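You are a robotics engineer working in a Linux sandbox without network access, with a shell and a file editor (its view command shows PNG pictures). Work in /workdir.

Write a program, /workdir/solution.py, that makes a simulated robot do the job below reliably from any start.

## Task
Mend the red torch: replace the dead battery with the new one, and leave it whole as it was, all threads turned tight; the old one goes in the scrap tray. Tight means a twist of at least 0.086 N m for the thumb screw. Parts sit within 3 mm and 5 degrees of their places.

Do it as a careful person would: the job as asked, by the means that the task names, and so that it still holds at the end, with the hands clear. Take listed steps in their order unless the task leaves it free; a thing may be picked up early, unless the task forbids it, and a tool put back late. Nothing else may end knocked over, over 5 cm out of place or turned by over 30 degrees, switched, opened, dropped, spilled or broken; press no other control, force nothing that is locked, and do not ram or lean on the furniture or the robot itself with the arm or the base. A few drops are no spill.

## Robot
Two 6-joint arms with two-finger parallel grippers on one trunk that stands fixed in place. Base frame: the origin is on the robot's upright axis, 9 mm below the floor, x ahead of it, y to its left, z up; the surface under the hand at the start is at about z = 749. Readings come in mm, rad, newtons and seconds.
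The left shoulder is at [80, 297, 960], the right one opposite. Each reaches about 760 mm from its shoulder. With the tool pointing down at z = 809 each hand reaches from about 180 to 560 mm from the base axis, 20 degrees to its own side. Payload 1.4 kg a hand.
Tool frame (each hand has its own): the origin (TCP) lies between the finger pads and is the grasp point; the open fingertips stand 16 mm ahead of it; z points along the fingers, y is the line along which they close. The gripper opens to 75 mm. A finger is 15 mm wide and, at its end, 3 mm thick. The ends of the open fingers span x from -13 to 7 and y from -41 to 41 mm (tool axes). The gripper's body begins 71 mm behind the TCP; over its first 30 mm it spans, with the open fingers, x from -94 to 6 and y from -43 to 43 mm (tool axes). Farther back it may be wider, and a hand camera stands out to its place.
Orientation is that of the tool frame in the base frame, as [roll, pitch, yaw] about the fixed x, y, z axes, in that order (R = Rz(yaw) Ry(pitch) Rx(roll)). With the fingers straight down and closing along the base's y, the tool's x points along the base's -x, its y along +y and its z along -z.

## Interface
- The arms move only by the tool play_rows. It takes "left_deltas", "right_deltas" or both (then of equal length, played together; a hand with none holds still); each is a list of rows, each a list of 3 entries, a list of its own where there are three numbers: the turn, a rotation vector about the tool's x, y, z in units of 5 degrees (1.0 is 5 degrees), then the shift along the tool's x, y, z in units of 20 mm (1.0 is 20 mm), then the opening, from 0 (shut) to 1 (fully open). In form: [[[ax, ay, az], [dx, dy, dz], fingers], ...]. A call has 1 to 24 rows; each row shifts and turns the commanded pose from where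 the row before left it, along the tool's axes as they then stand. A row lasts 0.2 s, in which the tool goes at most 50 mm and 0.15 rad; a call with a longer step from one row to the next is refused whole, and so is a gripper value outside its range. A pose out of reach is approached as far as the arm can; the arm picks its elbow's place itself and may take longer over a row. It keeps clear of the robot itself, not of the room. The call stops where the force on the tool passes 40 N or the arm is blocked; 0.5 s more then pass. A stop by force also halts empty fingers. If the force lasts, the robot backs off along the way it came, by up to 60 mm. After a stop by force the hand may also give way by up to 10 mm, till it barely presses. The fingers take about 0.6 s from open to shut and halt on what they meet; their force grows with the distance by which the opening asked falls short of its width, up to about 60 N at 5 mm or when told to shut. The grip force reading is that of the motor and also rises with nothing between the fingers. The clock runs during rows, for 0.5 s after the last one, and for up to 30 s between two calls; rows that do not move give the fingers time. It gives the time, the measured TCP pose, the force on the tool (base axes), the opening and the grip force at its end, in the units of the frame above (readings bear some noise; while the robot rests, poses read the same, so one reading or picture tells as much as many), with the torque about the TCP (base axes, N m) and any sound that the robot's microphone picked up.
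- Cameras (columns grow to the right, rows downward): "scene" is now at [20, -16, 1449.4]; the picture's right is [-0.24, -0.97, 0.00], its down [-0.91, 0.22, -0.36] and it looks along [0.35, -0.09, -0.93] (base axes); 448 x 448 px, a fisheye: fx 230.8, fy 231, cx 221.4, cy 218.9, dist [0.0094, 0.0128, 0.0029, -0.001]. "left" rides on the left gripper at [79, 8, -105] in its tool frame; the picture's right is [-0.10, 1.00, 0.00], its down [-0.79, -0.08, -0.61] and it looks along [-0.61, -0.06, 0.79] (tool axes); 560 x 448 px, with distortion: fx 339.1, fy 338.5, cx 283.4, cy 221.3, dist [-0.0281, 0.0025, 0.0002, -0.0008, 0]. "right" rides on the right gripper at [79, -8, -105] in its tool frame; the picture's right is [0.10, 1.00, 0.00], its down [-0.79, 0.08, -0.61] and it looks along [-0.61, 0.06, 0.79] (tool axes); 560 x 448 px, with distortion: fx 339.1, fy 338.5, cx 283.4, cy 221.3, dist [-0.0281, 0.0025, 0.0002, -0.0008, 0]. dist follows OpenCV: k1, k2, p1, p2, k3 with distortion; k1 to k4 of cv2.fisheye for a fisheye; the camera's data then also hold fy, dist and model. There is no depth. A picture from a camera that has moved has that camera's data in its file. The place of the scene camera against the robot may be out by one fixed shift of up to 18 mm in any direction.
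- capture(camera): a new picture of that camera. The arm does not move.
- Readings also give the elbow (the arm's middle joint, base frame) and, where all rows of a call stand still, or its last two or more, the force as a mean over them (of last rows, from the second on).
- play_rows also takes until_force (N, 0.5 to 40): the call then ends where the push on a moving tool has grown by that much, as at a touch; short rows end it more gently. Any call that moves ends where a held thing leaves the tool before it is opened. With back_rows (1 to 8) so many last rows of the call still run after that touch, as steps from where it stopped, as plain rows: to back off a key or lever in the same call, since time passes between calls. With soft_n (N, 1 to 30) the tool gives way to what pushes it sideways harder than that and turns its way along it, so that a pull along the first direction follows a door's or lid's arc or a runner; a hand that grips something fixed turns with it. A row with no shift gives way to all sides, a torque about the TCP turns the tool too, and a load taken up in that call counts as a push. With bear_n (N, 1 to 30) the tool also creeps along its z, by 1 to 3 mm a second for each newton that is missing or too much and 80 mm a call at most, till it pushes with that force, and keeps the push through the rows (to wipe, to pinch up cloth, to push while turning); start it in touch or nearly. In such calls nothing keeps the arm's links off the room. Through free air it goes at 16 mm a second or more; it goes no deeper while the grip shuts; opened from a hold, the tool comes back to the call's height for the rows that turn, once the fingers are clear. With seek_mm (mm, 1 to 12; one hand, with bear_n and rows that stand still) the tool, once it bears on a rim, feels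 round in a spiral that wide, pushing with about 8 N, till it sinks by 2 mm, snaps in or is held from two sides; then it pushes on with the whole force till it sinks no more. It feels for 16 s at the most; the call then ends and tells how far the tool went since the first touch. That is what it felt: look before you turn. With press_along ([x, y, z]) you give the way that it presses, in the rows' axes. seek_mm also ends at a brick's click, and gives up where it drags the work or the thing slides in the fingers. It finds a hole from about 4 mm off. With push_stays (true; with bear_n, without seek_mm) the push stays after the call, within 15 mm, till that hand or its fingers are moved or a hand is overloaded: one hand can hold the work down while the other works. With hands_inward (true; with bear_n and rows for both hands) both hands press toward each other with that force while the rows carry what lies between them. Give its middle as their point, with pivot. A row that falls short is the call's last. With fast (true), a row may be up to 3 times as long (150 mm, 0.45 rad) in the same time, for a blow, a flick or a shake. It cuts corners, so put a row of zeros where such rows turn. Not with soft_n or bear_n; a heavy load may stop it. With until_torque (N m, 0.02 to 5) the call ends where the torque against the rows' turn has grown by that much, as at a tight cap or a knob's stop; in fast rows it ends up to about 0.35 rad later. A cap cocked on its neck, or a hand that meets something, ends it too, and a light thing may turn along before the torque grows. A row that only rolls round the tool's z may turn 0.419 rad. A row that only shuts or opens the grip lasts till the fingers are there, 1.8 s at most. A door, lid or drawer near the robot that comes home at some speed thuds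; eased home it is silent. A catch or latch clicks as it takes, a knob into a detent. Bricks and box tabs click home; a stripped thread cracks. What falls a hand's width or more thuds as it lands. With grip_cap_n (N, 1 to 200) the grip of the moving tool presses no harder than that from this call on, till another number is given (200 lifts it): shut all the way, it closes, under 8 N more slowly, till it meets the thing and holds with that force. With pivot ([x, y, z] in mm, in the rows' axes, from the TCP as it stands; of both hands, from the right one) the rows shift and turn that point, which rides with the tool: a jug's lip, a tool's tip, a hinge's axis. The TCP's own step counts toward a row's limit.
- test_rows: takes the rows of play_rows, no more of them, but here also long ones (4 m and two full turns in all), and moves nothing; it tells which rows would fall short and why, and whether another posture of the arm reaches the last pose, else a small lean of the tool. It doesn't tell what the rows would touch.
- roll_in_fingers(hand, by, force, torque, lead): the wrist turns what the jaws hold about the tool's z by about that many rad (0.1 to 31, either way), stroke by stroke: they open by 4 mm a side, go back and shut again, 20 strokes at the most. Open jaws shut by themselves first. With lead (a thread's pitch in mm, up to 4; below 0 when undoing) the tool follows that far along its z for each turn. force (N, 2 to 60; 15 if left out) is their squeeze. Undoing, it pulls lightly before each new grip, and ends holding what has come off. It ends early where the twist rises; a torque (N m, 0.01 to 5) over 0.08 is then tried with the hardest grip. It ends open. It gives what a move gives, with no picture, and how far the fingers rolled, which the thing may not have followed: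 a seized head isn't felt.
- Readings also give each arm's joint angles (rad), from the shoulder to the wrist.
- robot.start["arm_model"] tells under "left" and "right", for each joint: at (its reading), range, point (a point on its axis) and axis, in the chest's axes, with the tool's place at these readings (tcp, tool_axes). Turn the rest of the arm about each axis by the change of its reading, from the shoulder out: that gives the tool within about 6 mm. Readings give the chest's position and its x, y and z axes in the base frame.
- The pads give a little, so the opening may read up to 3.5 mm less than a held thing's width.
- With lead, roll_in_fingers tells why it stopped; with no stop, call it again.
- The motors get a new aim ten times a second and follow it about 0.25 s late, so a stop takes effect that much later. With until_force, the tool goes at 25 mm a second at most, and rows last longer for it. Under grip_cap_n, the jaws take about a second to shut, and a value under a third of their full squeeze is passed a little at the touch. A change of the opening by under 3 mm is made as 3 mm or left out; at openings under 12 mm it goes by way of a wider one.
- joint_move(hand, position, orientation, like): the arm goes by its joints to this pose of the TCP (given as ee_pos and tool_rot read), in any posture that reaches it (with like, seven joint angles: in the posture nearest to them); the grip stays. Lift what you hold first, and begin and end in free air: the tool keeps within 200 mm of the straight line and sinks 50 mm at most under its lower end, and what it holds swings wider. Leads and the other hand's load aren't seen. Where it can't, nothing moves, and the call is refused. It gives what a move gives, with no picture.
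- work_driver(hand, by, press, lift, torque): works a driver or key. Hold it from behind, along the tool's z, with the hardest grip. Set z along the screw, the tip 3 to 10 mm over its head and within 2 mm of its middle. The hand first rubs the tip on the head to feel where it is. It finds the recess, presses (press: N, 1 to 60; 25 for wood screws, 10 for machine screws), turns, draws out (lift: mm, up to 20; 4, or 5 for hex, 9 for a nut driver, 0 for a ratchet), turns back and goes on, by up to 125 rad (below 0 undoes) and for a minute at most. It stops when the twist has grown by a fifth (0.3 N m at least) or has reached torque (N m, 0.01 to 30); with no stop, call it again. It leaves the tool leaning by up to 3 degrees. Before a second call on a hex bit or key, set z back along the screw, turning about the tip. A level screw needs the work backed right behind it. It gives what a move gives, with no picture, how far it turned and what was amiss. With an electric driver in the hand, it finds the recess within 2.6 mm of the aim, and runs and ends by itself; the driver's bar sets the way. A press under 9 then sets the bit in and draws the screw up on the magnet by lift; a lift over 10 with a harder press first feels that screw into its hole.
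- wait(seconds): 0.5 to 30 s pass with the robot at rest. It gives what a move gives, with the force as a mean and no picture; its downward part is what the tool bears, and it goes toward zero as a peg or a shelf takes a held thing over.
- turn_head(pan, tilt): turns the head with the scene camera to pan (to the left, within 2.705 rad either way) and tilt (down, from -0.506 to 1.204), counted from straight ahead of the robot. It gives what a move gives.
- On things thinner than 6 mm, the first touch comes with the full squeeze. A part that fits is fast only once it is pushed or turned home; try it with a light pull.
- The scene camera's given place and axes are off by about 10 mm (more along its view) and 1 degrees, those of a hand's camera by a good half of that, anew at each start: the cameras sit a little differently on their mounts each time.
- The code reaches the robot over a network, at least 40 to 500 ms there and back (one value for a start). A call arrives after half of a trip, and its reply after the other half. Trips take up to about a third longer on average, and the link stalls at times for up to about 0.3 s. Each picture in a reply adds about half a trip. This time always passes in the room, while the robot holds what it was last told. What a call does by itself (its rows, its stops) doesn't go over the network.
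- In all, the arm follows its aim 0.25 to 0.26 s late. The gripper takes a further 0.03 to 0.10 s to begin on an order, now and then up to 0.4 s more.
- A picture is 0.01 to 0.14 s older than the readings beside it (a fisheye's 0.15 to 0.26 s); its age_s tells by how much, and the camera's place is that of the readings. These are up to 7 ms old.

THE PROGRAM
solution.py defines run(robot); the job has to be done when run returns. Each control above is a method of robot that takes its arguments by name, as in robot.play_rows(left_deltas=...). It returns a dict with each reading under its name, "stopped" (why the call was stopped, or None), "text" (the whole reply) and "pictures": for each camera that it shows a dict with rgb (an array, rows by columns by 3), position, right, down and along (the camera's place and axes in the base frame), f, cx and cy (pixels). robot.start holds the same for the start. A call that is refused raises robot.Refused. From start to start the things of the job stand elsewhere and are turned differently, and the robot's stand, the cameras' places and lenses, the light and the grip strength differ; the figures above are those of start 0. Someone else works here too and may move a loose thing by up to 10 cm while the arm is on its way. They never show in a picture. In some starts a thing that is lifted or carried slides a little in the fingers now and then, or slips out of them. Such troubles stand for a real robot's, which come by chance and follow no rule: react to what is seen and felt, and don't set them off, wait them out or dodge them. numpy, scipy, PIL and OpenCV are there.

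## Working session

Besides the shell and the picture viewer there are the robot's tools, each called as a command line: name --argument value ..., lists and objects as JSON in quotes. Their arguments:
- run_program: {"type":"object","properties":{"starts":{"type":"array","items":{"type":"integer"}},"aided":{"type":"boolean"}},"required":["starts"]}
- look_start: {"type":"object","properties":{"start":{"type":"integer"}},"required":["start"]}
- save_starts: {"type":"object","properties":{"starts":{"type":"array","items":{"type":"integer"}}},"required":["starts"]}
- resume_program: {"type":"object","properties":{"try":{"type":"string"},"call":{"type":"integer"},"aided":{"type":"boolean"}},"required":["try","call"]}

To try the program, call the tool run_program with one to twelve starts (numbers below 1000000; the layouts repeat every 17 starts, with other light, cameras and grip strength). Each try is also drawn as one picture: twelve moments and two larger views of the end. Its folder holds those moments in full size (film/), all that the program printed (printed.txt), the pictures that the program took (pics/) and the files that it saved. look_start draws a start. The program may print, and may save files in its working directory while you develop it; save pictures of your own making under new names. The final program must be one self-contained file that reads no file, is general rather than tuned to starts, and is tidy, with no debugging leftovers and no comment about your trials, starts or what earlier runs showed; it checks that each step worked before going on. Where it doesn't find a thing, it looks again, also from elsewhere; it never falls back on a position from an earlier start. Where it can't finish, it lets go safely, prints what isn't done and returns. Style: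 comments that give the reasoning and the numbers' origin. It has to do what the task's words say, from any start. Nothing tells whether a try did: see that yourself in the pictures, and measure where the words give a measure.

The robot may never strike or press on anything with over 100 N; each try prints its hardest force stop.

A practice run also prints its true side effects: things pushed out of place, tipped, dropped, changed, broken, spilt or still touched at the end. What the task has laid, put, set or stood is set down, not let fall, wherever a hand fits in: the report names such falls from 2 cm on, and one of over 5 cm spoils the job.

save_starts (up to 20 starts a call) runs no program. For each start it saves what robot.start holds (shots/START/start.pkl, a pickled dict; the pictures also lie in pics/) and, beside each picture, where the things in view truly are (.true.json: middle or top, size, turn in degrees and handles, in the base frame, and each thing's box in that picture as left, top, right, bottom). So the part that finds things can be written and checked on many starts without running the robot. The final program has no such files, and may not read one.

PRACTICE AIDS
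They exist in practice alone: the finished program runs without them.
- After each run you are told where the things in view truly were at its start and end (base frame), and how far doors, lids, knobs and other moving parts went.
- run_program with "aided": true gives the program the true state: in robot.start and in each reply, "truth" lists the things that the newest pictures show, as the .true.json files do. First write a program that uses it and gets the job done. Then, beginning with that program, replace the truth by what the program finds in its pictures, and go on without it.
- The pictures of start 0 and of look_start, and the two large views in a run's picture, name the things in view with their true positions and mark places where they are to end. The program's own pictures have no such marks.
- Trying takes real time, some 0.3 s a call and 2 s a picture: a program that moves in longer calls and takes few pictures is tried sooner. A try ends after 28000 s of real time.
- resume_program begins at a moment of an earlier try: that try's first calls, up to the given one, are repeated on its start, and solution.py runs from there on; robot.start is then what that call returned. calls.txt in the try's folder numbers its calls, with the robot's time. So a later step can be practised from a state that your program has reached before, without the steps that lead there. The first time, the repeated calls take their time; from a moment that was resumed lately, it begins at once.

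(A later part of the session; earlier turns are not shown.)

```bash
cd /workdir && cat src/55_seeing.py src/70_handling.py
```

```text
# ---------------------------------------------------------------------------------------------
# Finding the things and keeping track of them
# ---------------------------------------------------------------------------------------------

LYING = spread([1, 1, 0.3], [0.3, 0.3, 1])  # how well a thing just set down on the bench is known
SEATED = spread(0.05, 0.05)


class Bench:
    """Which points round the cradle have been seen to be bare bench."""

    def __init__(self):
        self.grid = np.stack(np.meshgrid(np.arange(-400, 301, 10.0), np.arange(-300, 131, 10.0), [0.0]), -1)[:, :, 0]
        self.votes = np.zeros(self.grid.shape[:2])
        self.kept = []  # outlines that are kept free for setting the batteries down on their way

    def note(self, belief, picture):
        view = belief.pose(picture.camera)
        X = apply(inv(view), self.grid)
        pixels = picture.project(X)
        seen = picture.shows(pixels) & (X[..., 2] > 20)
        seen[seen] = np.isinf(cast(belief.scene(view), unit(X[seen]))[0])
        # Most of what lies near the cradle is bench. Shadows change its brightness but not its hue.
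        near = seen & (norm(self.grid) < 220)
        if near.sum() > 100:
            colour = np.log(picture.sample(pixels) + 5)
            colour -= np.median(colour[near], axis=0)
            alike = (np.ptp(colour, axis=-1) < 0.14) & (np.abs(colour.mean(-1)) < 0.7)
            self.votes += seen * np.where(alike, 1, -1)

    def cells(self, points):
        cell = np.clip(np.rint((points - self.grid[0, 0])[..., :2] / 10) + 1, 0, np.array(self.votes.shape[::-1]) + 1)
        return cell[..., 1].astype(int), cell[..., 0].astype(int)

    def clearance(self, points, taken):
        """The distance from each point to the nearest that is taken or isn't known to be bare."""
        bare = np.pad(np.uint8(self.votes > 0), 1)
        bare[self.cells(taken)] = 0
        return 10 * cv2.distanceTransform(bare, cv2.DIST_L2, 5)[self.cells(points)]

    def headroom(self, points):
        """How high to pass over each point: higher where something lies that has no model."""
        return np.where(np.pad(self.votes, 1)[self.cells(points)] < -1, 42, 18)


def add(belief, name, shape, T, sigma, parent="cradle"):
    belief.put(name, T, sigma, parent)
    belief.shape[name] = shape


def see(arm, knocked=False):
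    """Takes a picture and fits the torch and what is fixed to the bench to it."""
    belief, picture = arm.belief, arm.look()
    if knocked:
        guesses = [belief.pose("body")] + [shift(x, 0, SPLIT) for x in range(0, 90, 14)]
        belief.refit(picture, "body", guesses, spread([5, 2, 1], [2, 1, 2]))
    names = ["cradle", "block"] + [name for name in ("body", "cover", "clip", *SCREWS) if belief.rides_on(name, ["body"])]
    if belief.fit(picture, names) < 0.45:
        # In a posture unlike those seen so far the arm may be further off than the filter expects.
        before = belief.cov.copy()
        belief.loosen(arm.hand, spread(6, 1))
        if belief.fit(picture, names, 0.55) < 0.55:
            belief.cov = before
    return picture


def jolted(belief):
    """The torch lies loose in its cradle: a touch can slide it along, or roll it a little."""
    x, doubt = belief.pose("body")[0, 3], spread([2, 1, 0.1], [0.8, 0.1, 0.6])
    if x < 20:  # its tail is between the cradle's cheeks
        belief.put("body", shift(x, 0, SPLIT), doubt, "cradle")
    else:
        belief.loosen("body", doubt)


def rest_pose(arm):
    """The arm drawn in and swung away from the other one, as far as the wall allows."""
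    yaws = yaw_of(arm.base) + SIDE[arm.hand] * np.arange(25, -31, -5)
    poses = np.array([shift(*arm.shoulder[:2], 240) @ turn("z", yaw) @ shift(275) @ pointing(0, 15) for yaw in yaws])
    return poses[np.minimum(arm.room(poses), 8).argmax()]


def rest(arm):
    if norm((arm.pose - rest_pose(arm))[:3, 3]) > 40:
        arm.travel(rest_pose(arm), None if arm.held else FULL_OPENING)


def go(arm, T, jaws=None):
    """Travels with the other arm out of the way."""
    rest(arm.rig.other(arm))
    arm.travel(T, jaws)


def add_torch(belief):
    add(belief, "body", BODY, shift(0, 0, SPLIT), spread([1, 1, 0.1], [0.5, 0.1, 0.5]))
    for name in ("cover", "lamp", "keeper", "dead battery"):
        add(belief, name, PARTS[name].shape, PARTS[name].seat, SEATED, "body")
    add(belief, "clip", CLIP, CLIP_SEAT, spread(0.3, 0.3), "cover")
    for name, T in SCREWS.items():
        add(belief, name, SCREW, T, spread(0.2, 0.1), "cover")
    # The block for the screws belongs to the same fixture as the cradle.
    add(belief, "block", BLOCK, shift(-209.5, 95, 0), spread([2, 2, 0.2], [0.1, 0.1, 1]))


def find_torch(rig):
    """Finds the torch in the hand cameras, turning the hands to either side if need be."""
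    belief = rig.belief
    pictures = [arm.look() for arm in rig.arms]
    for arm, picture in zip(rig.arms, pictures):
        # The fingers in a picture tell how the camera sits on its mount.
        belief.fit(picture, [arm.hand], shapes=[gripper(arm.hand, arm.opening, True)])

    def views():
        yield from pictures[::-1]
        for swing, arm in itertools.product((35, -70, 35), rig.arms):
            arm.move(arm.pose @ turn("z", swing))
            yield arm.look()

    for picture in views():
        view = belief.pose(picture.camera)
        plane = inv(view) @ shift(0, 0, 740)  # the bench is within about 10 mm of that height
        score, seen = ranked(detect(picture, plane, WHOLE_TORCH, ((200, 750), (-450, 500)), belief.scene(view),
                                    spread([6, 6, 10], [2, 2, 3]), 3))[0]
        if score > 0.68:  # other things reach 0.55 at most
            T = view @ seen
            add(belief, "cradle", CRADLE, shift(*T[:3, 3]) @ turn("z", yaw_of(T)), spread(40, [0.05, 0.05, 10]), None)
            if belief.fit(picture, ["cradle"], shapes=[WHOLE_TORCH], near=[seen]) > 0.6:
                return add_torch(belief)
            del belief.shape["cradle"]
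            belief.put("cradle", np.eye(4), spread(0, 0))
    raise Trouble("the torch is nowhere in sight")


def survey(rig):
    """Looks at the torch from several sides with each hand, which calibrates the arms."""
    belief = rig.belief
    for arm in rig.arms:
        rig.bench.note(belief, see(arm))
    for arm in rig.arms[::-1]:
        for point, distance, swing in (((-60, -90, 0), 360, -40), ((-90, -60, 0), 340, 35), ((-20, 0, 50), 210, 0)):
            go(arm, arm.view(np.array(point), distance, swing=swing))
            rig.bench.note(belief, see(arm))
        if belief.sigma("body", arm.hand)[:3].max() > 1.5:
            raise Trouble(f"the {arm.hand} camera can't make out the torch")


def standing(shape, T):
    """The turn T, shifted so that the shape is centred on the origin and touches z = 0."""
    X = np.vstack([solid.points for solid in placed(shape, T) if solid.outline])
    return shift(*-(X.min(0) + np.ptp(X, axis=0) * [0.5, 0.5, 0])) @ T


def label_side(picture, seen):
    """The new battery has the same outline upside down. Returns the turn, none or a half, that
    puts its red terminal where the picture has it, or None if its faces are seen edge on."""
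    def evidence(twin):
        T = seen @ twin
        terminal = apply(T, TERMINAL)
        facing = ramp(-unit(terminal) @ T[:3, 2], 0.1, 0.4)
        column, row = np.clip(picture.project(terminal), 4, picture.size - 5).round().astype(int)
        return facing * (min(picture.fits[RED, row - 2:row + 3, column - 2:column + 3].max(), 0.6) - 0.3)

    worse, better = sorted((np.eye(4), shift(0, 0, 28.5) @ turn("x", 180)), key=evidence)
    return better if evidence(better) - evidence(worse) > 0.15 else None


def spot(rig, picture, name, shape, around, fallen=False):
    """Searches a picture for a thing near the pose 'around'. One that has fallen may lie on any
    face or lean, on the bench, in the torch or on top of it."""
    belief = rig.belief
    view = belief.pose(picture.camera)
    others = belief.scene(view, [other for other in belief.shape if belief.rides_on(other, [name])])
    region = around[:2, 3:] + (160 if fallen else 250) * BOTH

    def search(postures, heights, doubt, count):
        # Of the two ways round that look nearly alike, the one nearer to how it lay is likelier.
        return ranked((score + 0.03 * (inv(around) @ view @ T @ P)[0, 0], T @ P) for P in postures for height in heights
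                      for score, T in detect(picture, inv(view) @ shift(0, 0, height), Shape(placed(shape, P)),
                                             region, others, doubt, count))

    faces = [np.eye(4)] + [standing(shape, turn(*how)) for how in (("x", 90), ("y", 90), ("y", -90)) if fallen]
    score, seen = search(faces, [0], spread([4, 4, 2], [1, 1, 5]), 6)[0]
    dev_spot(name, [(score, view @ seen)])  #DEV
    face = max(faces, key=lambda P: P[2, :3] @ (view @ seen)[2, :3])
    foot = view @ seen @ inv(face)
    T, doubt = shift(*foot[:2, 3]) @ turn("z", yaw_of(foot)) @ face, LYING * [8, 8, 1, 1, 1, 4]
    if fallen and score < 0.85:
        leans = [(0, roll) for roll in range(-60, 91, 30)] + list(itertools.product((-20, 20), (0, 90)))
        matches = search([standing(shape, turn("y", a) @ turn("x", b)) for a, b in leans], (0, 22, 44), spread([4, 4, 8], 7), 3)
        # A box at the wrong roll has much the same outline, so the best are tried at other rolls too.
        middle = shift(*shape.skin.mean(0))
        best = ranked(try_pose(picture, shape, guess @ middle @ turn("x", roll) @ inv(middle), spread(5, 6), others)
                      for _, guess in matches[:6] for roll in range(-60, 91, 30))[0]
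        dev_spot(name, [(best[0], view @ best[1])])  #DEV
        if best[0] > max(score + 0.03, 0.78):
            (score, seen), T, doubt = best, view @ best[1], spread(8, 5)
    twin = label_side(picture, seen) if shape is BATTERY and fallen else np.eye(4)
    if score < (0.68 if fallen else 0.6) or twin is None:
        return False
    add(belief, name, shape, T @ twin, SEATED)
    belief.loosen(name, doubt, inv(face @ twin))
    explained = norm(rig.bench.grid - T[:3, 3]) < norm(shape.points).max() + 25
    rig.bench.votes[explained] = np.maximum(rig.bench.votes[explained], 0)
    return belief.fit(picture, [name], near=[seen @ twin]) > 0.5


def find(rig, name, shape, around, fallen=False):
    """Looks for a thing with both hands, first at 'around' from several sides, then all over the bench."""
    here = around[:3, 3] * [1, 1, 0]
    elsewhere = sorted((np.array([x, y, 0.0]) for x in (-220, 0, 200) for y in (-130, 110)), key=lambda p: norm(p - here))
    for point, swing in [(here, swing) for swing in (0, 35, -35)] + [(point, 0) for point in elsewhere]:
        for arm in sorted(rig.arms, key=lambda a: norm(a.shoulder - point)):
            T = arm.view(point, 280 if fallen else 320, swing=swing)
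            if not arm.held and arm.room(T) > 0:
                go(arm, T, FULL_OPENING)
                if spot(rig, see(arm, fallen), name, shape, shift(*(point - here)) @ around, fallen):
                    return
    raise Trouble(f"the {name} is nowhere in sight")
# ---------------------------------------------------------------------------------------------
# Taking parts up and setting them down
# ---------------------------------------------------------------------------------------------

PADS = shift(-1, 0, TIP - 4)  # where the pads bear on a part, in the tool frame


def lies_flat(T):
    return lean_of(T) < 9 and T[2, 3] < 8


def unmoved(arm, name):
    """Looks whether a thing still is where it was. If it isn't, it is searched for."""
    belief, shape = arm.belief, arm.belief.shape[name]
    before, picture = belief.pose(name), see(arm)
    if belief.rides_on(name, ["body"]):
        return True
    belief.loosen(name, LYING)
    fallen = not lies_flat(before)
    enough = 0.75 if fallen else 0.55
    if belief.fit(picture, [name], enough) < enough and not spot(arm.rig, picture, name, shape, before, fallen):
        find(arm.rig, name, shape, before, name in PARTS)
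        return False
    return norm(to_vector(inv(before) @ belief.pose(name))) < 8


def reach_for(rig, name, goals=None, care=1):
    """Plans a part's way and brings the open jaws round it. Returns the moves."""
    belief = rig.belief
    for _ in range(6):
        moves = plan(rig, name, goals, care)
        arm, reach, _, _, part, jaws = moves[0]
        above = part.shape.points[:, 2].max() - part.grip[1] + 6
        go(arm, raised(belief.pose(name) @ reach, above + 28), jaws)
        if unmoved(arm, name):
            arm.move(raised(belief.pose(name) @ reach, above))
            if unmoved(arm, name):
                arm.settle(raised(belief.pose(name) @ reach, above), 2)
                arm.settle(belief.pose(name) @ reach, 1)
                return moves
    raise Trouble(f"the {name} doesn't stay where it is seen")


def holding(arm):
    return abs(arm.opening - arm.held_width) < 3


def take_hold(move, name, squeeze=None):
    """Shuts the jaws, which centre the part between them and turn it square."""
    arm, belief, part = move.arm, move.arm.belief, move.part
    arm.grip(0, squeeze or part.squeeze)
    for _ in range(2):
        if 0.4 < arm.opening - part.width < 10:  # friction holds it askew
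            arm.grip(min(arm.opening + 6, FULL_OPENING))
            arm.grip(0)
    if abs(arm.opening - part.width) > 3:
        arm.grip(move.jaws)
        raise Trouble(f"the jaws didn't get hold of the {name}")
    kept = from_vector(to_vector(belief.pose(name, arm.hand) @ move.reach) * [1, 0, 1, 0, 1, 0])
    belief.put(name, kept @ inv(move.grasp), SEATED, arm.hand)
    belief.loosen(name, spread([1, 0.15, 0.8], [0.25, 0.6, 0.3]), move.grasp @ PADS)
    arm.held, arm.held_width, belief.load[arm.hand] = name, part.width, part.weight


def watch(arm):
    """Looks at the torch and at how the held part sits in the fingers, where it may have slid."""
    belief, name = arm.belief, arm.held
    if not holding(arm):
        raise Trouble(f"the {name} has slipped out")
    picture, pads, slide = see(arm), inv(belief.value[name]) @ PADS, spread([1, 0, 1], [0, 1.5, 0])
    belief.loosen(name, 0.4 * slide, pads)
    share = belief.fit(picture, [name], 0.7)
    if share < 0.7:
        guesses = [PADS @ turn("y", angle) @ inv(pads) for angle in range(-30, 31, 10)]
        if not belief.refit(picture, name, guesses, spread([3, 0.5, 3], [2, 4.5, 2]), pads, max(share + 0.12, 0.55)):
            belief.fit(picture, [name])


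def open_jaws(arm, onto, sigma):
    """Opens the jaws with no strain left in the arm, so that the hand doesn't jump."""
    belief, name = arm.belief, arm.held
    belief.load[arm.hand] = 0.0
    arm.press(arm.pose, 0 * UP, 12)
    belief.attach(name, onto, sigma)
    arm.held = None
    arm.grip(min(arm.opening + 14, FULL_OPENING))


def let_go(arm, onto, sigma):
    open_jaws(arm, onto, sigma)
    if abs(arm.pose[2, 1]) > 0.3:  # the part leans on the lower finger, which eases it down
        arm.move(arm.pose @ shift(0, 0, -20), 3)
    arm.move(raised(arm.pose, 45))


def lower(arm, goal, onto=None):
    """Carries the held part to a place on the bench, or in a thing, which may get moved meanwhile."""
    belief, name = arm.belief, arm.held
    place = inv(belief.pose(onto or "cradle")) @ goal
    for _ in range(4):
        go(arm, raised(belief.pose(onto or "cradle") @ place, 36 if onto else 20) @ inv(belief.value[name]))
        watch(arm)
        if not onto or unmoved(arm, onto):
            break
    T = belief.pose(onto or "cradle") @ place @ inv(belief.value[name])
    if arm.room(T) < -25:
        raise Trouble(f"the place for the {name} is out of reach")
    arm.move(raised(T, 8), 15)
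    belief.load[arm.hand] = 0.0
    arm.press(raised(T, -2), -1.0 * UP)
    if apply(arm.pose - T, arm.point)[2] > 7:
        raise Trouble(f"something is in the way under the {name}")


def set_down(arm, goal, onto=None):
    name = arm.held
    lower(arm, goal, onto)
    let_go(arm, "cradle", LYING + spread(1, [1, 3, 1]))
    unmoved(arm, name)


def fetch(rig, name, goals=None, care=1, unseat=take_hold):
    """Takes a part up, by way of other places if need be, so that it can go to one of the goals.
    Returns that last move. 'unseat' takes it out of the torch."""
    for _ in range(6):
        move, *more = reach_for(rig, name, goals, care)
        (unseat if rig.belief.parent[name] == "body" else take_hold)(move, name)
        if not more:
            return move
        set_down(move.arm, move.goal)
    raise Trouble(f"the {name} doesn't get to where it has to go")


class Fitting:
    """The held part on its way into a seat, which is given in the frame of another thing."""

    def __init__(self, arm, frame, seat):
        self.arm, self.belief, self.name, self.frame, self.seat = arm, arm.belief, arm.held, frame, seat

    def tool(self, height, x=0.0, y=0.0):
        return self.belief.pose(self.frame) @ shift(x, y, height) @ self.seat @ inv(self.belief.value[self.name])

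    @property
    def height(self):
        return (self.belief.pose(self.name, self.frame) - self.seat)[2, 3]

    def sink(self, height, within, twist=0):
        """Lowers the part to a height. The arm lands within about a millimetre; if the part
        catches on the way, it is rubbed lightly across the spot till it drops in."""
        self.arm.press(self.tool(height), 0 * UP, 3)
        caught = self.height
        dev_say("down", caught)  #DEV
        if caught > height + within:
            star = [r * turn("z", a + twist)[:2, 0] for a in (0, 60, 120) for r in (1, 2, 1, 0, -1, -2, -1, 0)]
            self.arm.drive([(self.tool(caught - 3.5, *2.5 * p), 0 * UP, None) for p in star])
            self.arm.press(self.tool(height), 0 * UP)
            dev_say("rubbed", self.height)  #DEV
        return self.height < height + within

    def enter(self, rim):
        """Brings the part over its seat and down past the height 'rim', where it can catch."""
        arm = self.arm
        go(arm, self.tool(rim + 22))
        watch(arm)
        for attempt in range(5):
            arm.settle(self.tool(rim + 5), 0.8)
            watch(arm)
            arm.settle(self.tool(rim + 3), 0.6)
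            dev_say("hover", inv(self.seat) @ self.belief.pose(self.name, self.frame))  #DEV
            if self.sink(max(rim - 9, 1.5), 3.2, 25 * attempt):
                return
            jolted(self.belief)
        raise Trouble(f"the {self.name} doesn't go in")


def drawn_out(arm):
    """How far the held part is over its seat. A part that sticks brings the torch up with it."""
    belief = arm.belief
    belief.loosen("body", spread([2, 1, 4], [3, 3, 0.5]))
    see(arm)
    height = Fitting(arm, "body", PARTS[arm.held].seat).height
    dev_say("out", height, belief.pose("body"))  #DEV
    jolted(belief)
    return height
```

```bash
cd /workdir && cat src/80_screws.py src/85_opening.py
```

```text
# ---------------------------------------------------------------------------------------------
# The thumb screws
# ---------------------------------------------------------------------------------------------

class Knob:
    """Turns a thumb screw with the fingertips, in strokes as long as the wrist allows, and carries
    it between the torch and the block."""

    PITCH = 0.7  # M4
    HEAD = 41  # the middle of the head over the screw's tip

    def __init__(self, rig, name):
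        self.belief, self.name = rig.belief, name
        choices = []
        for self.arm, self.lean in itertools.product([arm for arm in rig.arms if arm.held] or rig.arms, (0, 15, 24, 32, 40)):
            sweep, at_block = (np.ptp(self.span(frame)) for frame in ("body", "block"))
            choices.append((min(sweep, 2 * at_block) - self.lean, self.arm, self.lean))
        merit, self.arm, self.lean = max(choices, key=lambda choice: choice[0])
        if merit < 20:
            raise Trouble(f"no hand can work the {name}")
        self.low, self.high = self.span("body")
        self.screw, self.yaw = rig.belief.pose(name), None
        dev_say(name, self.arm.hand, self.lean, self.low, self.high)  #DEV

    def seat(self, frame):
        return (SOCKETS if frame == "block" else SCREWS)[self.name]

    @property
    def height(self):
        return (self.screw - self.belief.pose("body") @ SCREWS[self.name])[2, 3]

    def tool(self, screw, yaw, height=0.0):
        """The pads on the head of a screw at that pose. A lean brings the wrist, which stands
        beside the fingers' line, over the screw and so saves reach."""
        return shift(*apply(screw, (self.HEAD + height) * UP)) @ pointing(yaw, self.lean) @ inv(PADS)

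    def span(self, frame):
        """The least and the greatest yaw of the hand at the screw's place in the torch or the block."""
        screw = self.belief.pose(frame) @ self.seat(frame)
        yaws = bearing(screw[:3, 3] - self.arm.shoulder) + np.arange(-116, 117, 4.0)
        room = self.arm.room(np.array([[self.tool(screw, yaw, height) for yaw in yaws] for height in (0, 50)])).min(0)
        barred = np.flatnonzero(np.r_[True, room < 7, True])
        k = np.diff(barred).argmax()
        return yaws[[barred[k], max(barred[k], barred[k + 1] - 2)]]

    def look(self):
        belief, name = self.belief, self.name
        jolted(belief)
        picture = see(self.arm)
        belief.loosen(name, spread([0.1, 0.1, 1], 0.3))
        if belief.fit(picture, [name], 0.3) < 0.3:
            raise Trouble(f"the {name} isn't where it was")
        self.screw = belief.pose(name)

    def grip(self, yaw, squeeze):
        """Takes the head with the hand at that yaw, coming from afar or from the last stroke's end."""
        arm = self.arm
        if self.yaw is None:
            go(arm, self.tool(self.screw, yaw, 25), 40)
            self.look()
            arm.move(self.tool(self.screw, yaw, 2), 15)
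        else:
            self.release()
            arm.drive([(self.tool(self.screw, a), 0 * UP, 34) for a in self.yaws(yaw)], fast=True)
        self.look()
        self.yaw = yaw
        arm.settle(self.tool(self.screw, yaw), 1, 3)
        grasp = self.tool(np.eye(4), yaw - yaw_of(self.screw))
        take_hold(Move(arm, grasp, grasp, None, PARTS[self.name], 34), self.name, squeeze)

    def yaws(self, end):
        return np.linspace(self.yaw, end, int(abs(end - self.yaw) / 23.5) + 2)[1:]

    def release(self):
        """Leaves the screw standing in the cover."""
        self.arm.held, self.belief.load[self.arm.hand] = None, 0.0
        self.belief.put(self.name, raised(self.seat("body"), self.height), spread([0.3, 0.3, 1], 0.3), "cover")
        self.arm.drive([(self.tool(self.screw, self.yaw), 0 * UP, jaws) for jaws in (None, 34, 34)])

    def turn(self, end, push, **options):
        """One stroke, which follows the thread. A light push keeps the torch from walking."""
        start, yaws = self.yaw, self.yaws(end)
        try:
            self.arm.drive([(self.tool(self.screw, a, (a - start) / 360 * self.PITCH), -push * UP, None) for a in yaws],
                           fast=True, **options)
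        finally:
            middle = (start + end) / 2
            self.yaw = middle + wrap(yaw_of(self.arm.pose) + 180 - middle)

    def insert(self, frame, rim):
        """Feeds the held screw into its hole in the cover or the block, and leaves it there."""
        spin = turn("z", self.span(frame).mean() + 180 - yaw_of(inv(self.belief.value[self.name])))
        fitting = Fitting(self.arm, frame, self.seat(frame) @ spin)
        fitting.enter(rim - fitting.seat[2, 3])
        self.arm.press(fitting.tool(-2), 0 * UP)
        dev_say("depth", fitting.height)  #DEV
        if fitting.height > 12:
            raise Trouble(f"the {self.name} sticks in its hole")
        let_go(self.arm, frame, SEATED)
        self.belief.put(self.name, raised(self.seat(frame), 4 * (frame == "cover")), spread([0.5, 0.5, 1], 1.2), frame)
        self.yaw = None
        self.look()


def remove_screw(rig, name):
    if rig.belief.parent[name] == "block":
        return
    knob = Knob(rig, name)
    arm, sweep = knob.arm, (knob.high - knob.low) / 360
    for turns in np.arange(sweep, 14, sweep):
        knob.grip(knob.low, 50 if turns == sweep else 25)
        if turns < 4.8:  # five turns of the thread are in the body
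            knob.turn(knob.high, 2)
            continue
        # A screw that is let go at the thread's end catches again, so it is drawn up while turning.
        knob.turn(knob.high - 30, -0.5)
        knob.yaw = knob.high
        arm.press(knob.tool(knob.screw, knob.high, 15), 0 * UP)
        if drawn_out(arm) > 11:
            arm.press(raised(arm.pose, 28), 0 * UP)
            knob.insert("block", BLOCK_TOP)
            return
        arm.press(knob.tool(knob.screw, knob.high), 0 * UP)
    raise Trouble(f"the {name} doesn't come free")


def fit_screw(rig, name):
    if rig.belief.parent[name] == "cover":
        return
    knob = Knob(rig, name)
    knob.grip(knob.span("block").mean(), 30)
    knob.arm.press(raised(knob.arm.pose, 42), 0 * UP)
    knob.insert("cover", COVER_TOP)


def tighten_screw(rig, name):
    knob = Knob(rig, name)
    arm = knob.arm
    for _ in np.arange(0, 14, (knob.high - knob.low) / 360):
        knob.grip(knob.high, 30)
        try:
            knob.turn(knob.low, 2.5, until_torque=0.1)
            stopped = False
        except Trouble as trouble:
            if "torque" not in str(trouble):
                raise
            stopped = True
        dev_say("twist", arm.twist, knob.height)  #DEV
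        if stopped or arm.twist > 0.08:
            knob.grip(knob.high, 54)
            twists = []
            for _ in range(6):
                knob.turn(knob.yaw - 7, 2.5)
                twists.append(arm.twist)
            dev_say("proof", 100 * np.array(twists).round(2), knob.height)  #DEV
            if np.median(twists[1:]) > 0.14:
                break
    else:
        raise Trouble(f"the {name} doesn't get tight")
    knob.release()
    arm.move(raised(arm.pose, 30))
    knob.look()
    if knob.height > 1.5:
        raise Trouble(f"the {name} binds before it is down")
# ---------------------------------------------------------------------------------------------
# Taking the torch apart
# ---------------------------------------------------------------------------------------------

def draw(arm, height):
    """Draws the held part off its seat. If the torch comes along, it is set down again."""
    name, T = arm.held, arm.intent[0]
    arm.press(raised(T, height), 0 * UP, 4)
    if drawn_out(arm) < 8:
        arm.press(T, 0 * UP, 4)
        let_go(arm, "body", SEATED)
        arm.belief.put(name, PARTS[name].seat, SEATED, "body")
        raise Trouble(f"the {name} sticks")
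    watch(arm)


def unseat_cover(move, name):
    """Lifting the cover prises the clip off the body's half of the handle; it stays on the cover's."""
    take_hold(move, name)
    move.arm.belief.loosen("clip", spread(1.5, 1.5))
    draw(move.arm, 45)


def unseat_lamp(move, name):
    take_hold(move, name)
    draw(move.arm, 25)


def unseat_keeper(move, name):
    """The keeper's peg holds more than the torch weighs, so it is rocked off like a tooth while
    the fingertips press on the battery."""
    arm, belief = move.arm, move.arm.belief
    T = raised(belief.pose(name) @ move.grasp, -2.5)
    arm.grip(27)
    arm.press(T, -8 * UP)
    take_hold(move, name, 60)
    pivot = belief.pose("body") @ PARTS[name].seat
    arm.rig.sounds.clear()
    for angle in (5, 9, -6, 14, -9):
        arm.press(pivot @ turn("y", -angle) @ inv(pivot) @ T, -8 * UP)
        if arm.rig.heard("pop"):
            break
    arm.press(T, 0 * UP)
    draw(arm, 25)


@contextlib.contextmanager
def held_down(arm, spots, force):
    """Presses the torch into its cradle with the shut fingertips, beside the other hand, on one
    of the spots (in the torch's frame, the best first)."""
    belief, other = arm.belief, arm.rig.other(arm)
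    space, points = Space(belief, []), hand_points(arm.hand, 0)
    other_hand = gripper(other.hand, round(other.opening), False)

    def merit(T):
        X = apply(T, points)
        apart = min(other_hand.gap(apply(inv(raised(other.pose, h)), X)) for h in (-15, 0, 20, 40))
        return min(arm.room(T), apart, 3 * space.gap(X[points[:, 2] < -10]), 15)

    T = max((shift(*p) @ pointing(bearing(p - arm.shoulder) + swing, 58) @ turn("z", roll) @ shift(0, 0, -TIP)
             for p in apply(belief.pose("body"), spots) for swing in (0, 15, -15, 30, -30, 45, -45) for roll in (90, -90)),
            key=merit)
    dev_say("hold", merit(T), T)  #DEV
    if merit(T) < 5:
        raise Trouble("there is no room to hold the torch down")
    away = raised(T @ shift(0, 0, -70), 40)
    arm.travel(away, 0)
    try:
        see(arm)
        arm.move(raised(T, 14))
        see(arm)
        arm.settle(raised(T, 8), 1.5)
        arm.press(T, -force * UP)
        yield
    finally:
        arm.press(raised(T, 12), 0 * UP, 15)
        arm.move(away)


def unseat_battery(move, name):
    """The battery sits tighter than the torch weighs, so the other hand holds the torch down."""
    arm = move.arm
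    take_hold(move, name)
    with held_down(arm.rig.other(arm), [(22, 2, 14), (-91, -5, 14)], 15):  # on the bulkhead or the pillar
        T = arm.pose
        for height in (10, 20, 30, 45, 60, 75, 90):
            arm.press(raised(T, height), 0 * UP, 4)
            if arm.pose[2, 3] > T[2, 3] + 34:
                break
    if drawn_out(arm) < 25:
        raise Trouble(f"the {name} sticks")
    watch(arm)


def put_aside(rig, name, unseat):
    if rig.belief.parent[name] == "body":
        move = fetch(rig, name, unseat=unseat)
        set_down(move.arm, move.goal)


def tray_places(belief):
    return [belief.pose("tray") @ shift(0, 0, 4) @ turn("z", yaw) for yaw in (0, 180)]


def in_tray(belief, name):
    X = belief.skin(name, "tray")
    return (np.abs(X).max(0) < (68, 46, 52)).all() and X[:, 2].min() < 8


def scrap(rig, name):
    belief = rig.belief
    for _ in range(3):
        if in_tray(belief, name):
            return
        move = fetch(rig, name, tray_places(belief), unseat=unseat_battery)
        set_down(move.arm, move.goal, "tray")
    raise Trouble(f"the {name} doesn't stay in the tray")
```

```bash
cd /workdir && cat src/87_closing.py src/88_recovery.py src/90_job.py; cat dev/x_all.py dev/lib.py
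```

```text
# ---------------------------------------------------------------------------------------------
# Putting the torch together
# ---------------------------------------------------------------------------------------------

def sits(arm, name, seat, within=2.0):
    """Looks whether a part is on its seat, and well inside the 3 mm and 5 degrees that are allowed."""
    belief = arm.belief
    jolted(belief)
    belief.loosen(name, spread(1, 1))
    found = belief.refit(see(arm), name, [belief.value[name], seat], spread(1.2, 1.2))
    miss = to_vector(inv(seat) @ belief.pose(name, "body"))
    dev_say("off seat", name, found, miss)  #DEV
    return found and norm(miss[:3]) < within and norm(miss[3:]) < 1.8 * within


def bring_in(rig, name, rim, ahead=0.0):
    """Fetches a part and starts it into its seat."""
    seat = shift(ahead) @ PARTS[name].seat
    fitting = Fitting(fetch(rig, name, [rig.belief.pose("body") @ seat], 8).arm, "body", seat)
    fitting.enter(rim)
    return fitting


def lay_in(rig, name, rim, within=2.0):
    fitting = bring_in(rig, name, rim)
    arm = fitting.arm
    fitting.sink(-2, within + 2)
    arm.press(fitting.tool(0), -3 * UP, 4)
    let_go(arm, "body", SEATED)
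    if not sits(arm, name, fitting.seat, within):
        raise Trouble(f"the {name} isn't on its seat")
    return arm


def over(arm, point):
    """The most upright pose that puts the fingertips on a point of the torch."""
    tip = arm.belief.pose("body") @ shift(*point)
    return max((tip @ pointing(0, lean) @ shift(0, 0, -TIP) for lean in range(0, 45, 4)), key=lambda T: min(arm.room(T), 15))


def press_home(arm, T):
    """Pushes down with the fingertips at T, harder each time, till a catch snaps in."""
    see(arm)
    arm.settle(raised(T, 12), 1)
    arm.rig.sounds.clear()
    for force in (6, 10, 14, 18, 23, 28):
        arm.press(T, -force * UP, 4)
        if arm.rig.heard("snap"):
            break
    arm.press(raised(T, 10), 0 * UP, 12)
    return arm.rig.heard("snap")


def fit_battery(rig, name):
    """Goes in black end first, as the dead one lay: down the middle of the bay, then along its
    rear wall, past the contacts."""
    fitting = bring_in(rig, name, 31, 0.85)
    arm = fitting.arm
    for height in (15, 5, 0):
        arm.press(fitting.tool(height, -2), 0 * UP, 4)
    for force in (5, 10, 15, 21, 28):
        arm.press(fitting.tool(0), -force * UP)
        dev_say("battery", force, fitting.height)  #DEV
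        if force >= 15 and fitting.height < 1.2:
            break
    let_go(arm, "body", SEATED)
    if not sits(arm, name, BATTERY_SEAT):
        raise Trouble(f"the {name} isn't down in its bay")


def fit_keeper(rig, name):
    rig.sounds.clear()
    arm = lay_in(rig, name, PEG, 4)
    snapped = rig.heard("snap")
    if not snapped:
        T = over(arm, (-87, 0, 22.4))
        arm.move(raised(T, 22), jaws=13)  # a fingertip on either side of the peg
        snapped = press_home(arm, T)
        arm.move(raised(T, 40), jaws=50)
    if not (sits(arm, name, PARTS[name].seat) and snapped):
        raise Trouble(f"the {name} doesn't snap on")


def fit_clip(rig, name):
    """The clip rides loose on the cover's half of the handle. It is slid to and fro till it drops
    between two ribs there. Pressing it home would tip the torch, so the other hand holds that down."""
    arm = fetch(rig, name, [rig.belief.pose("body") @ CLIP_SEAT], 8).arm
    fitting = Fitting(arm, "body", CLIP_SEAT)
    rig.sounds.clear()
    with held_down(rig.other(arm), [(x, -8, COVER_TOP + 1) for x in (-40, -70, 0, 30, -100)], 12):
        for x in (-7, 7, -3, 0):
            arm.press(fitting.tool(0, x), -0.5 * UP, 2)
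        arm.press(fitting.tool(0), -5 * UP)
        open_jaws(arm, "cover", spread(1, 1))
        T, snapped = over(arm, (-36, 62, 13)), rig.heard("snap")
        arm.move(raised(T, 18))
        if not snapped:
            arm.grip(6)
            snapped = press_home(arm, T)
    arm.move(raised(T, 40), jaws=50)
    dev_true("clip", "cover")  #DEV
    if not (sits(arm, name, CLIP_SEAT, 4) and snapped):
        raise Trouble("the clip doesn't snap on")
# ---------------------------------------------------------------------------------------------
# When something has gone wrong
# ---------------------------------------------------------------------------------------------

def empty_hand(arm):
    """Leaves a held part where it is if that is its seat, or else sets it down at a safe place."""
    rig, belief, name = arm.rig, arm.belief, arm.held
    if name == "body":
        let_go(arm, "cradle", spread(2, 2))
    elif norm((belief.pose(name, "body") - PARTS[name].seat)[:3, 3]) < 8:
        let_go(arm, "cover" if name in (*SCREWS, "clip") else "body", spread(1, 1))
    elif name in SCREWS:
        Knob(rig, name).insert("block", BLOCK_TOP)
    else:
        belief.load[arm.hand] = PARTS[name].weight
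        arm.press(raised(arm.pose, 15), 0 * UP)
        watch(arm)
        places, cost = free_places(rig, name, [])
        places = places @ as_it_lies(name, belief.pose(name))[1]
        tools = places @ inv(belief.value[name])
        cost += norm((tools - arm.pose)[:, :3, 3]) / 100 + 10 * ramp(arm.room(tools), 8, -20)
        set_down(arm, places[cost.argmin()])


def set_right(rig, name):
    """Gets a fallen part to lie flat on the bench, a quarter turn at a time."""
    for _ in range(5):
        if lies_flat(rig.belief.pose(name)) or name == "dead battery" and in_tray(rig.belief, name):
            return
        move = fetch(rig, name)
        set_down(move.arm, move.goal)
        dev_true(name.split()[0])  #DEV
    raise Trouble(f"the {name} doesn't lie flat")


def reseat_torch(rig, within):
    """Puts the torch back in its cradle if it has slid forward by more than 'within'."""
    belief, arm, part = rig.belief, rig.left, PARTS["body"]
    waist = (part.grip[0], 0, part.grip[1])
    for _ in range(3):
        slid = belief.pose("body")[0, 3]
        dev_say("slid", slid)  #DEV
        if slid < within:
            return
        go(arm, raised(over(arm, waist), 60), FULL_OPENING)
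        see(arm)
        arm.settle(raised(over(arm, waist), 40), 2)
        T = over(arm, waist)
        arm.settle(T, 1.5)
        grasp = inv(belief.pose("body")) @ T
        take_hold(Move(arm, grasp, grasp, None, part, FULL_OPENING), "body")
        fitting, lift = Fitting(arm, "cradle", shift(0, 0, SPLIT)), 16 if slid > 20 else 4
        for T in (raised(T, lift), fitting.tool(lift, 3), fitting.tool(2, 3)):
            arm.press(T, 0 * UP)
        arm.press(fitting.tool(2), np.array([-3.0, 0, 0]))
        arm.press(fitting.tool(-4), np.array([-2.0, 0, 0]))
        let_go(arm, "cradle", spread(2, 2))
        see(arm, True)
        jolted(belief)
    raise Trouble("the torch doesn't go back into its cradle")


def free_hands(rig):
    belief = rig.belief
    for arm in rig.arms:
        if arm.held and holding(arm):
            empty_hand(arm)
        elif arm.held:
            rig.lost.add(arm.held)
            belief.attach(arm.held, "cradle", LYING)
            arm.held, belief.load[arm.hand] = None, 0.0
        if "body" in belief.shape and arm.pose[2, 3] < 130:
            arm.grip(max(arm.jaws, min(arm.opening + 8, FULL_OPENING)))
            arm.move(raised(arm.pose, 50))


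def recover(rig):
    """Gets to a state from which a step can begin anew: the hands empty, the torch in its cradle,
    and each loose part found and lying flat."""
    belief = rig.belief
    free_hands(rig)
    for name in sorted(rig.lost):
        if name == "body":
            see(rig.left, True)
        else:
            find(rig, name, PARTS[name].shape, belief.pose(name), True)
        dev_true(name.split()[0], "body")  #DEV
        rig.lost.remove(name)
    if "body" in belief.shape:
        for name in PARTS:
            if name != "body" and belief.parent.get(name) == "cradle":
                set_right(rig, name)
        reseat_torch(rig, 8)
# ---------------------------------------------------------------------------------------------
# The job
# ---------------------------------------------------------------------------------------------

def prepare(rig):
    """Finds the things, and keeps the places free where the batteries will change hands."""
    belief = rig.belief
    if "body" not in belief.shape:
        find_torch(rig)
    survey(rig)
    # Both are sought first on the lens's side of the cradle; the block takes up the other side.
    for name, shape, around in (("tray", TRAY, shift(190, -60, 0)), ("new battery", BATTERY, shift(170, 60, 0))):
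        if name not in belief.shape:
            find(rig, name, shape, around)
    for name, goals, care in (("dead battery", tray_places(belief), 1), ("new battery", [belief.pose("body") @ BATTERY_SEAT], 8)):
        with contextlib.suppress(Trouble):
            rig.bench.kept += [apply(move.goal, BATTERY.skin) for move in plan(rig, name, goals, care, ["cover"])]


STEPS = [
    ("find the torch, the tray and the new battery", prepare),
    *((f"take the {name} out", remove_screw, name) for name in SCREWS),
    ("lift the cover off", put_aside, "cover", unseat_cover),
    ("take the side lamp out", put_aside, "lamp", unseat_lamp),
    ("take the battery's keeper off", put_aside, "keeper", unseat_keeper),
    ("put the dead battery in the scrap tray", scrap, "dead battery"),
    ("fit the new battery", fit_battery, "new battery"),
    ("snap the keeper on", fit_keeper, "keeper"),
    ("put the side lamp back", lay_in, "lamp", PEG),
    ("put the cover back", lay_in, "cover", 13),
    ("snap the handle's clip on", fit_clip, "clip"),
    *((f"put the {name} back", fit_screw, name) for name in SCREWS),
    *((f"tighten the {name}", tighten_screw, name) for name in SCREWS),
    ("leave the torch in its cradle as it lay", reseat_torch, 2.5),
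]


def withdraw(rig):
    free_hands(rig)
    if "body" in rig.belief.shape:
        for arm in rig.arms:
            rest(arm)


def attempt(rig, what, step, *arguments, remedy=recover):
    for tries in range(8):
        try:
            if tries:
                remedy(rig)
            step(rig, *arguments)
            return True
        except (Trouble, np.linalg.LinAlgError) as trouble:
            print(f"Trying to {what}: {trouble}.")
            dev_trouble(trouble, tries)  #DEV
    return False


def work(rig, steps):
    for k, step in enumerate(steps):
        if not attempt(rig, *step):
            return [what for what, *_ in steps[k:]]
        dev_step(step[0])  #DEV
    return []


def run(robot):
    rig = Rig(robot)
    undone = work(rig, STEPS)
    if not attempt(rig, "take the hands away", withdraw, remedy=free_hands):
        undone.append("take the hands away")
    print(f"Not done: {'; '.join(undone)}." if undone else "The torch is mended.")
def main(rig,b,L,R): work(rig,STEPS[DEV.step:]);L.look();dev_true('screw','clip','cover','body');withdraw(rig)
"""development: the program's own code, and the pictures of a run with the belief at that time"""
import sys,glob,json,pickle,zlib,cv2,numpy as np
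for f in sorted(glob.glob('/workdir/src/*.py')): exec(compile(open(f).read(),f,'exec'))
exec(open('/workdir/dev/hooks.py').read());DEV.draw=False;DEV.out='/tmp'
def rundir(run):
    r,_,s=run.partition('_');return sorted(glob.glob(f'/workdir/runs/{r}_start{s or "*"}'))[0]
class V: pass
def views(run,ns=None):
    out=[];d0=rundir(run);L=[(k,o) for n,k,o in pickle.load(open(d0+'/log.pkl','rb')) if n=='capture']
    files={}
    if not os.path.exists(d0+'/keys.pkl'):
        for f in glob.glob(d0+'/pics/*.png'): files[cv2.imread(f)[200,200:208,::-1].tobytes()]=f
        try: pickle.dump(files,open(d0+'/keys.pkl','wb'))
        except Exception: pass
    else: files=pickle.load(open(d0+'/keys.pkl','rb'))
    for k,o in L:
        if ns is None or o['n'] in ns:
            v=V();v.h=k['camera'];d=dict(o['pictures'][v.h]);d['rgb']=cv2.imread(files[d['key']])[...,::-1]
            v.pic=Picture(d,v.h);v.raw=d['rgb'];v.i=o['n'];v.run=run;v.truth=o.get('truth')
            v.b=Belief();dev_restore(v.b,zlib.decompress(o['belief']));out.append(v)
    return out
def truth(s):
    T={}
    for c in ('scene','left','right'):
        for t in json.load(open(f'/workdir/shots/{s}/pics/000_{c}.true.json'))['things']:
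            if 'centre' in t: T[t['name']]=t
    return T
def torchframe(s):
    t=truth(s)['case cover'];return shift(*t['centre'][:2],t['foot_top_z'][0])@turn('z',t['yaw'])@shift(0,-14.5,-40)
BAT=[(267,1,-66),(221,39,-113),(196,71,39),(97,123,-6),(213,32,98),(248,114,179),(163,147,-16),(222,-7,-36),(-1,133,39),(248,20,131),(232,173,-61),(173,90,110),(218,79,148),(220,128,46),(254,42,-172),(223,-13,-17),(144,142,159)]
def fake(s):
    r=V();r.start=pickle.load(open(f'/workdir/shots/{s}/start.pkl','rb'));rig=Rig(r);b=rig.belief;T=torchframe(s);t=truth(s)['scrap tray']
    add(b,'cradle',CRADLE,T,LYING,None);add(b,'body',BODY,shift(0,0,SPLIT),LYING)
    for n in ('cover','lamp','keeper','dead battery'): add(b,n,PARTS[n].shape,PARTS[n].seat,LYING,'body')
    add(b,'clip',CLIP,CLIP_SEAT,LYING,'cover')
    for n in SCREWS: add(b,n,SCREW,SCREWS[n],LYING,'cover')
    add(b,'block',BLOCK,shift(-209.5,95,0),LYING)
    add(b,'tray',TRAY,inv(T)@shift(*t['centre'][:2],T[2,3])@turn('z',t['yaw']),LYING)
    add(b,'new battery',BATTERY,shift(*BAT[s][:2])@turn('z',BAT[s][2]),LYING)
    g=rig.bench.grid;rig.bench.votes=1.*((g[...,1]>-235)&(g[...,0]>-340)&~((abs(g[...,0]+209)<45)&(abs(g[...,1]-95)<20)))
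    return rig
def loadsnap(run,n):
    d=rundir(run);r=V();blob=pickle.load(open(d+'/snaps.pkl','rb'))[n];r.start=pickle.loads(zlib.decompress(blob))[2];rig=Rig(r);dev_resume(rig,(n,base64.b64encode(blob)));return rig
```

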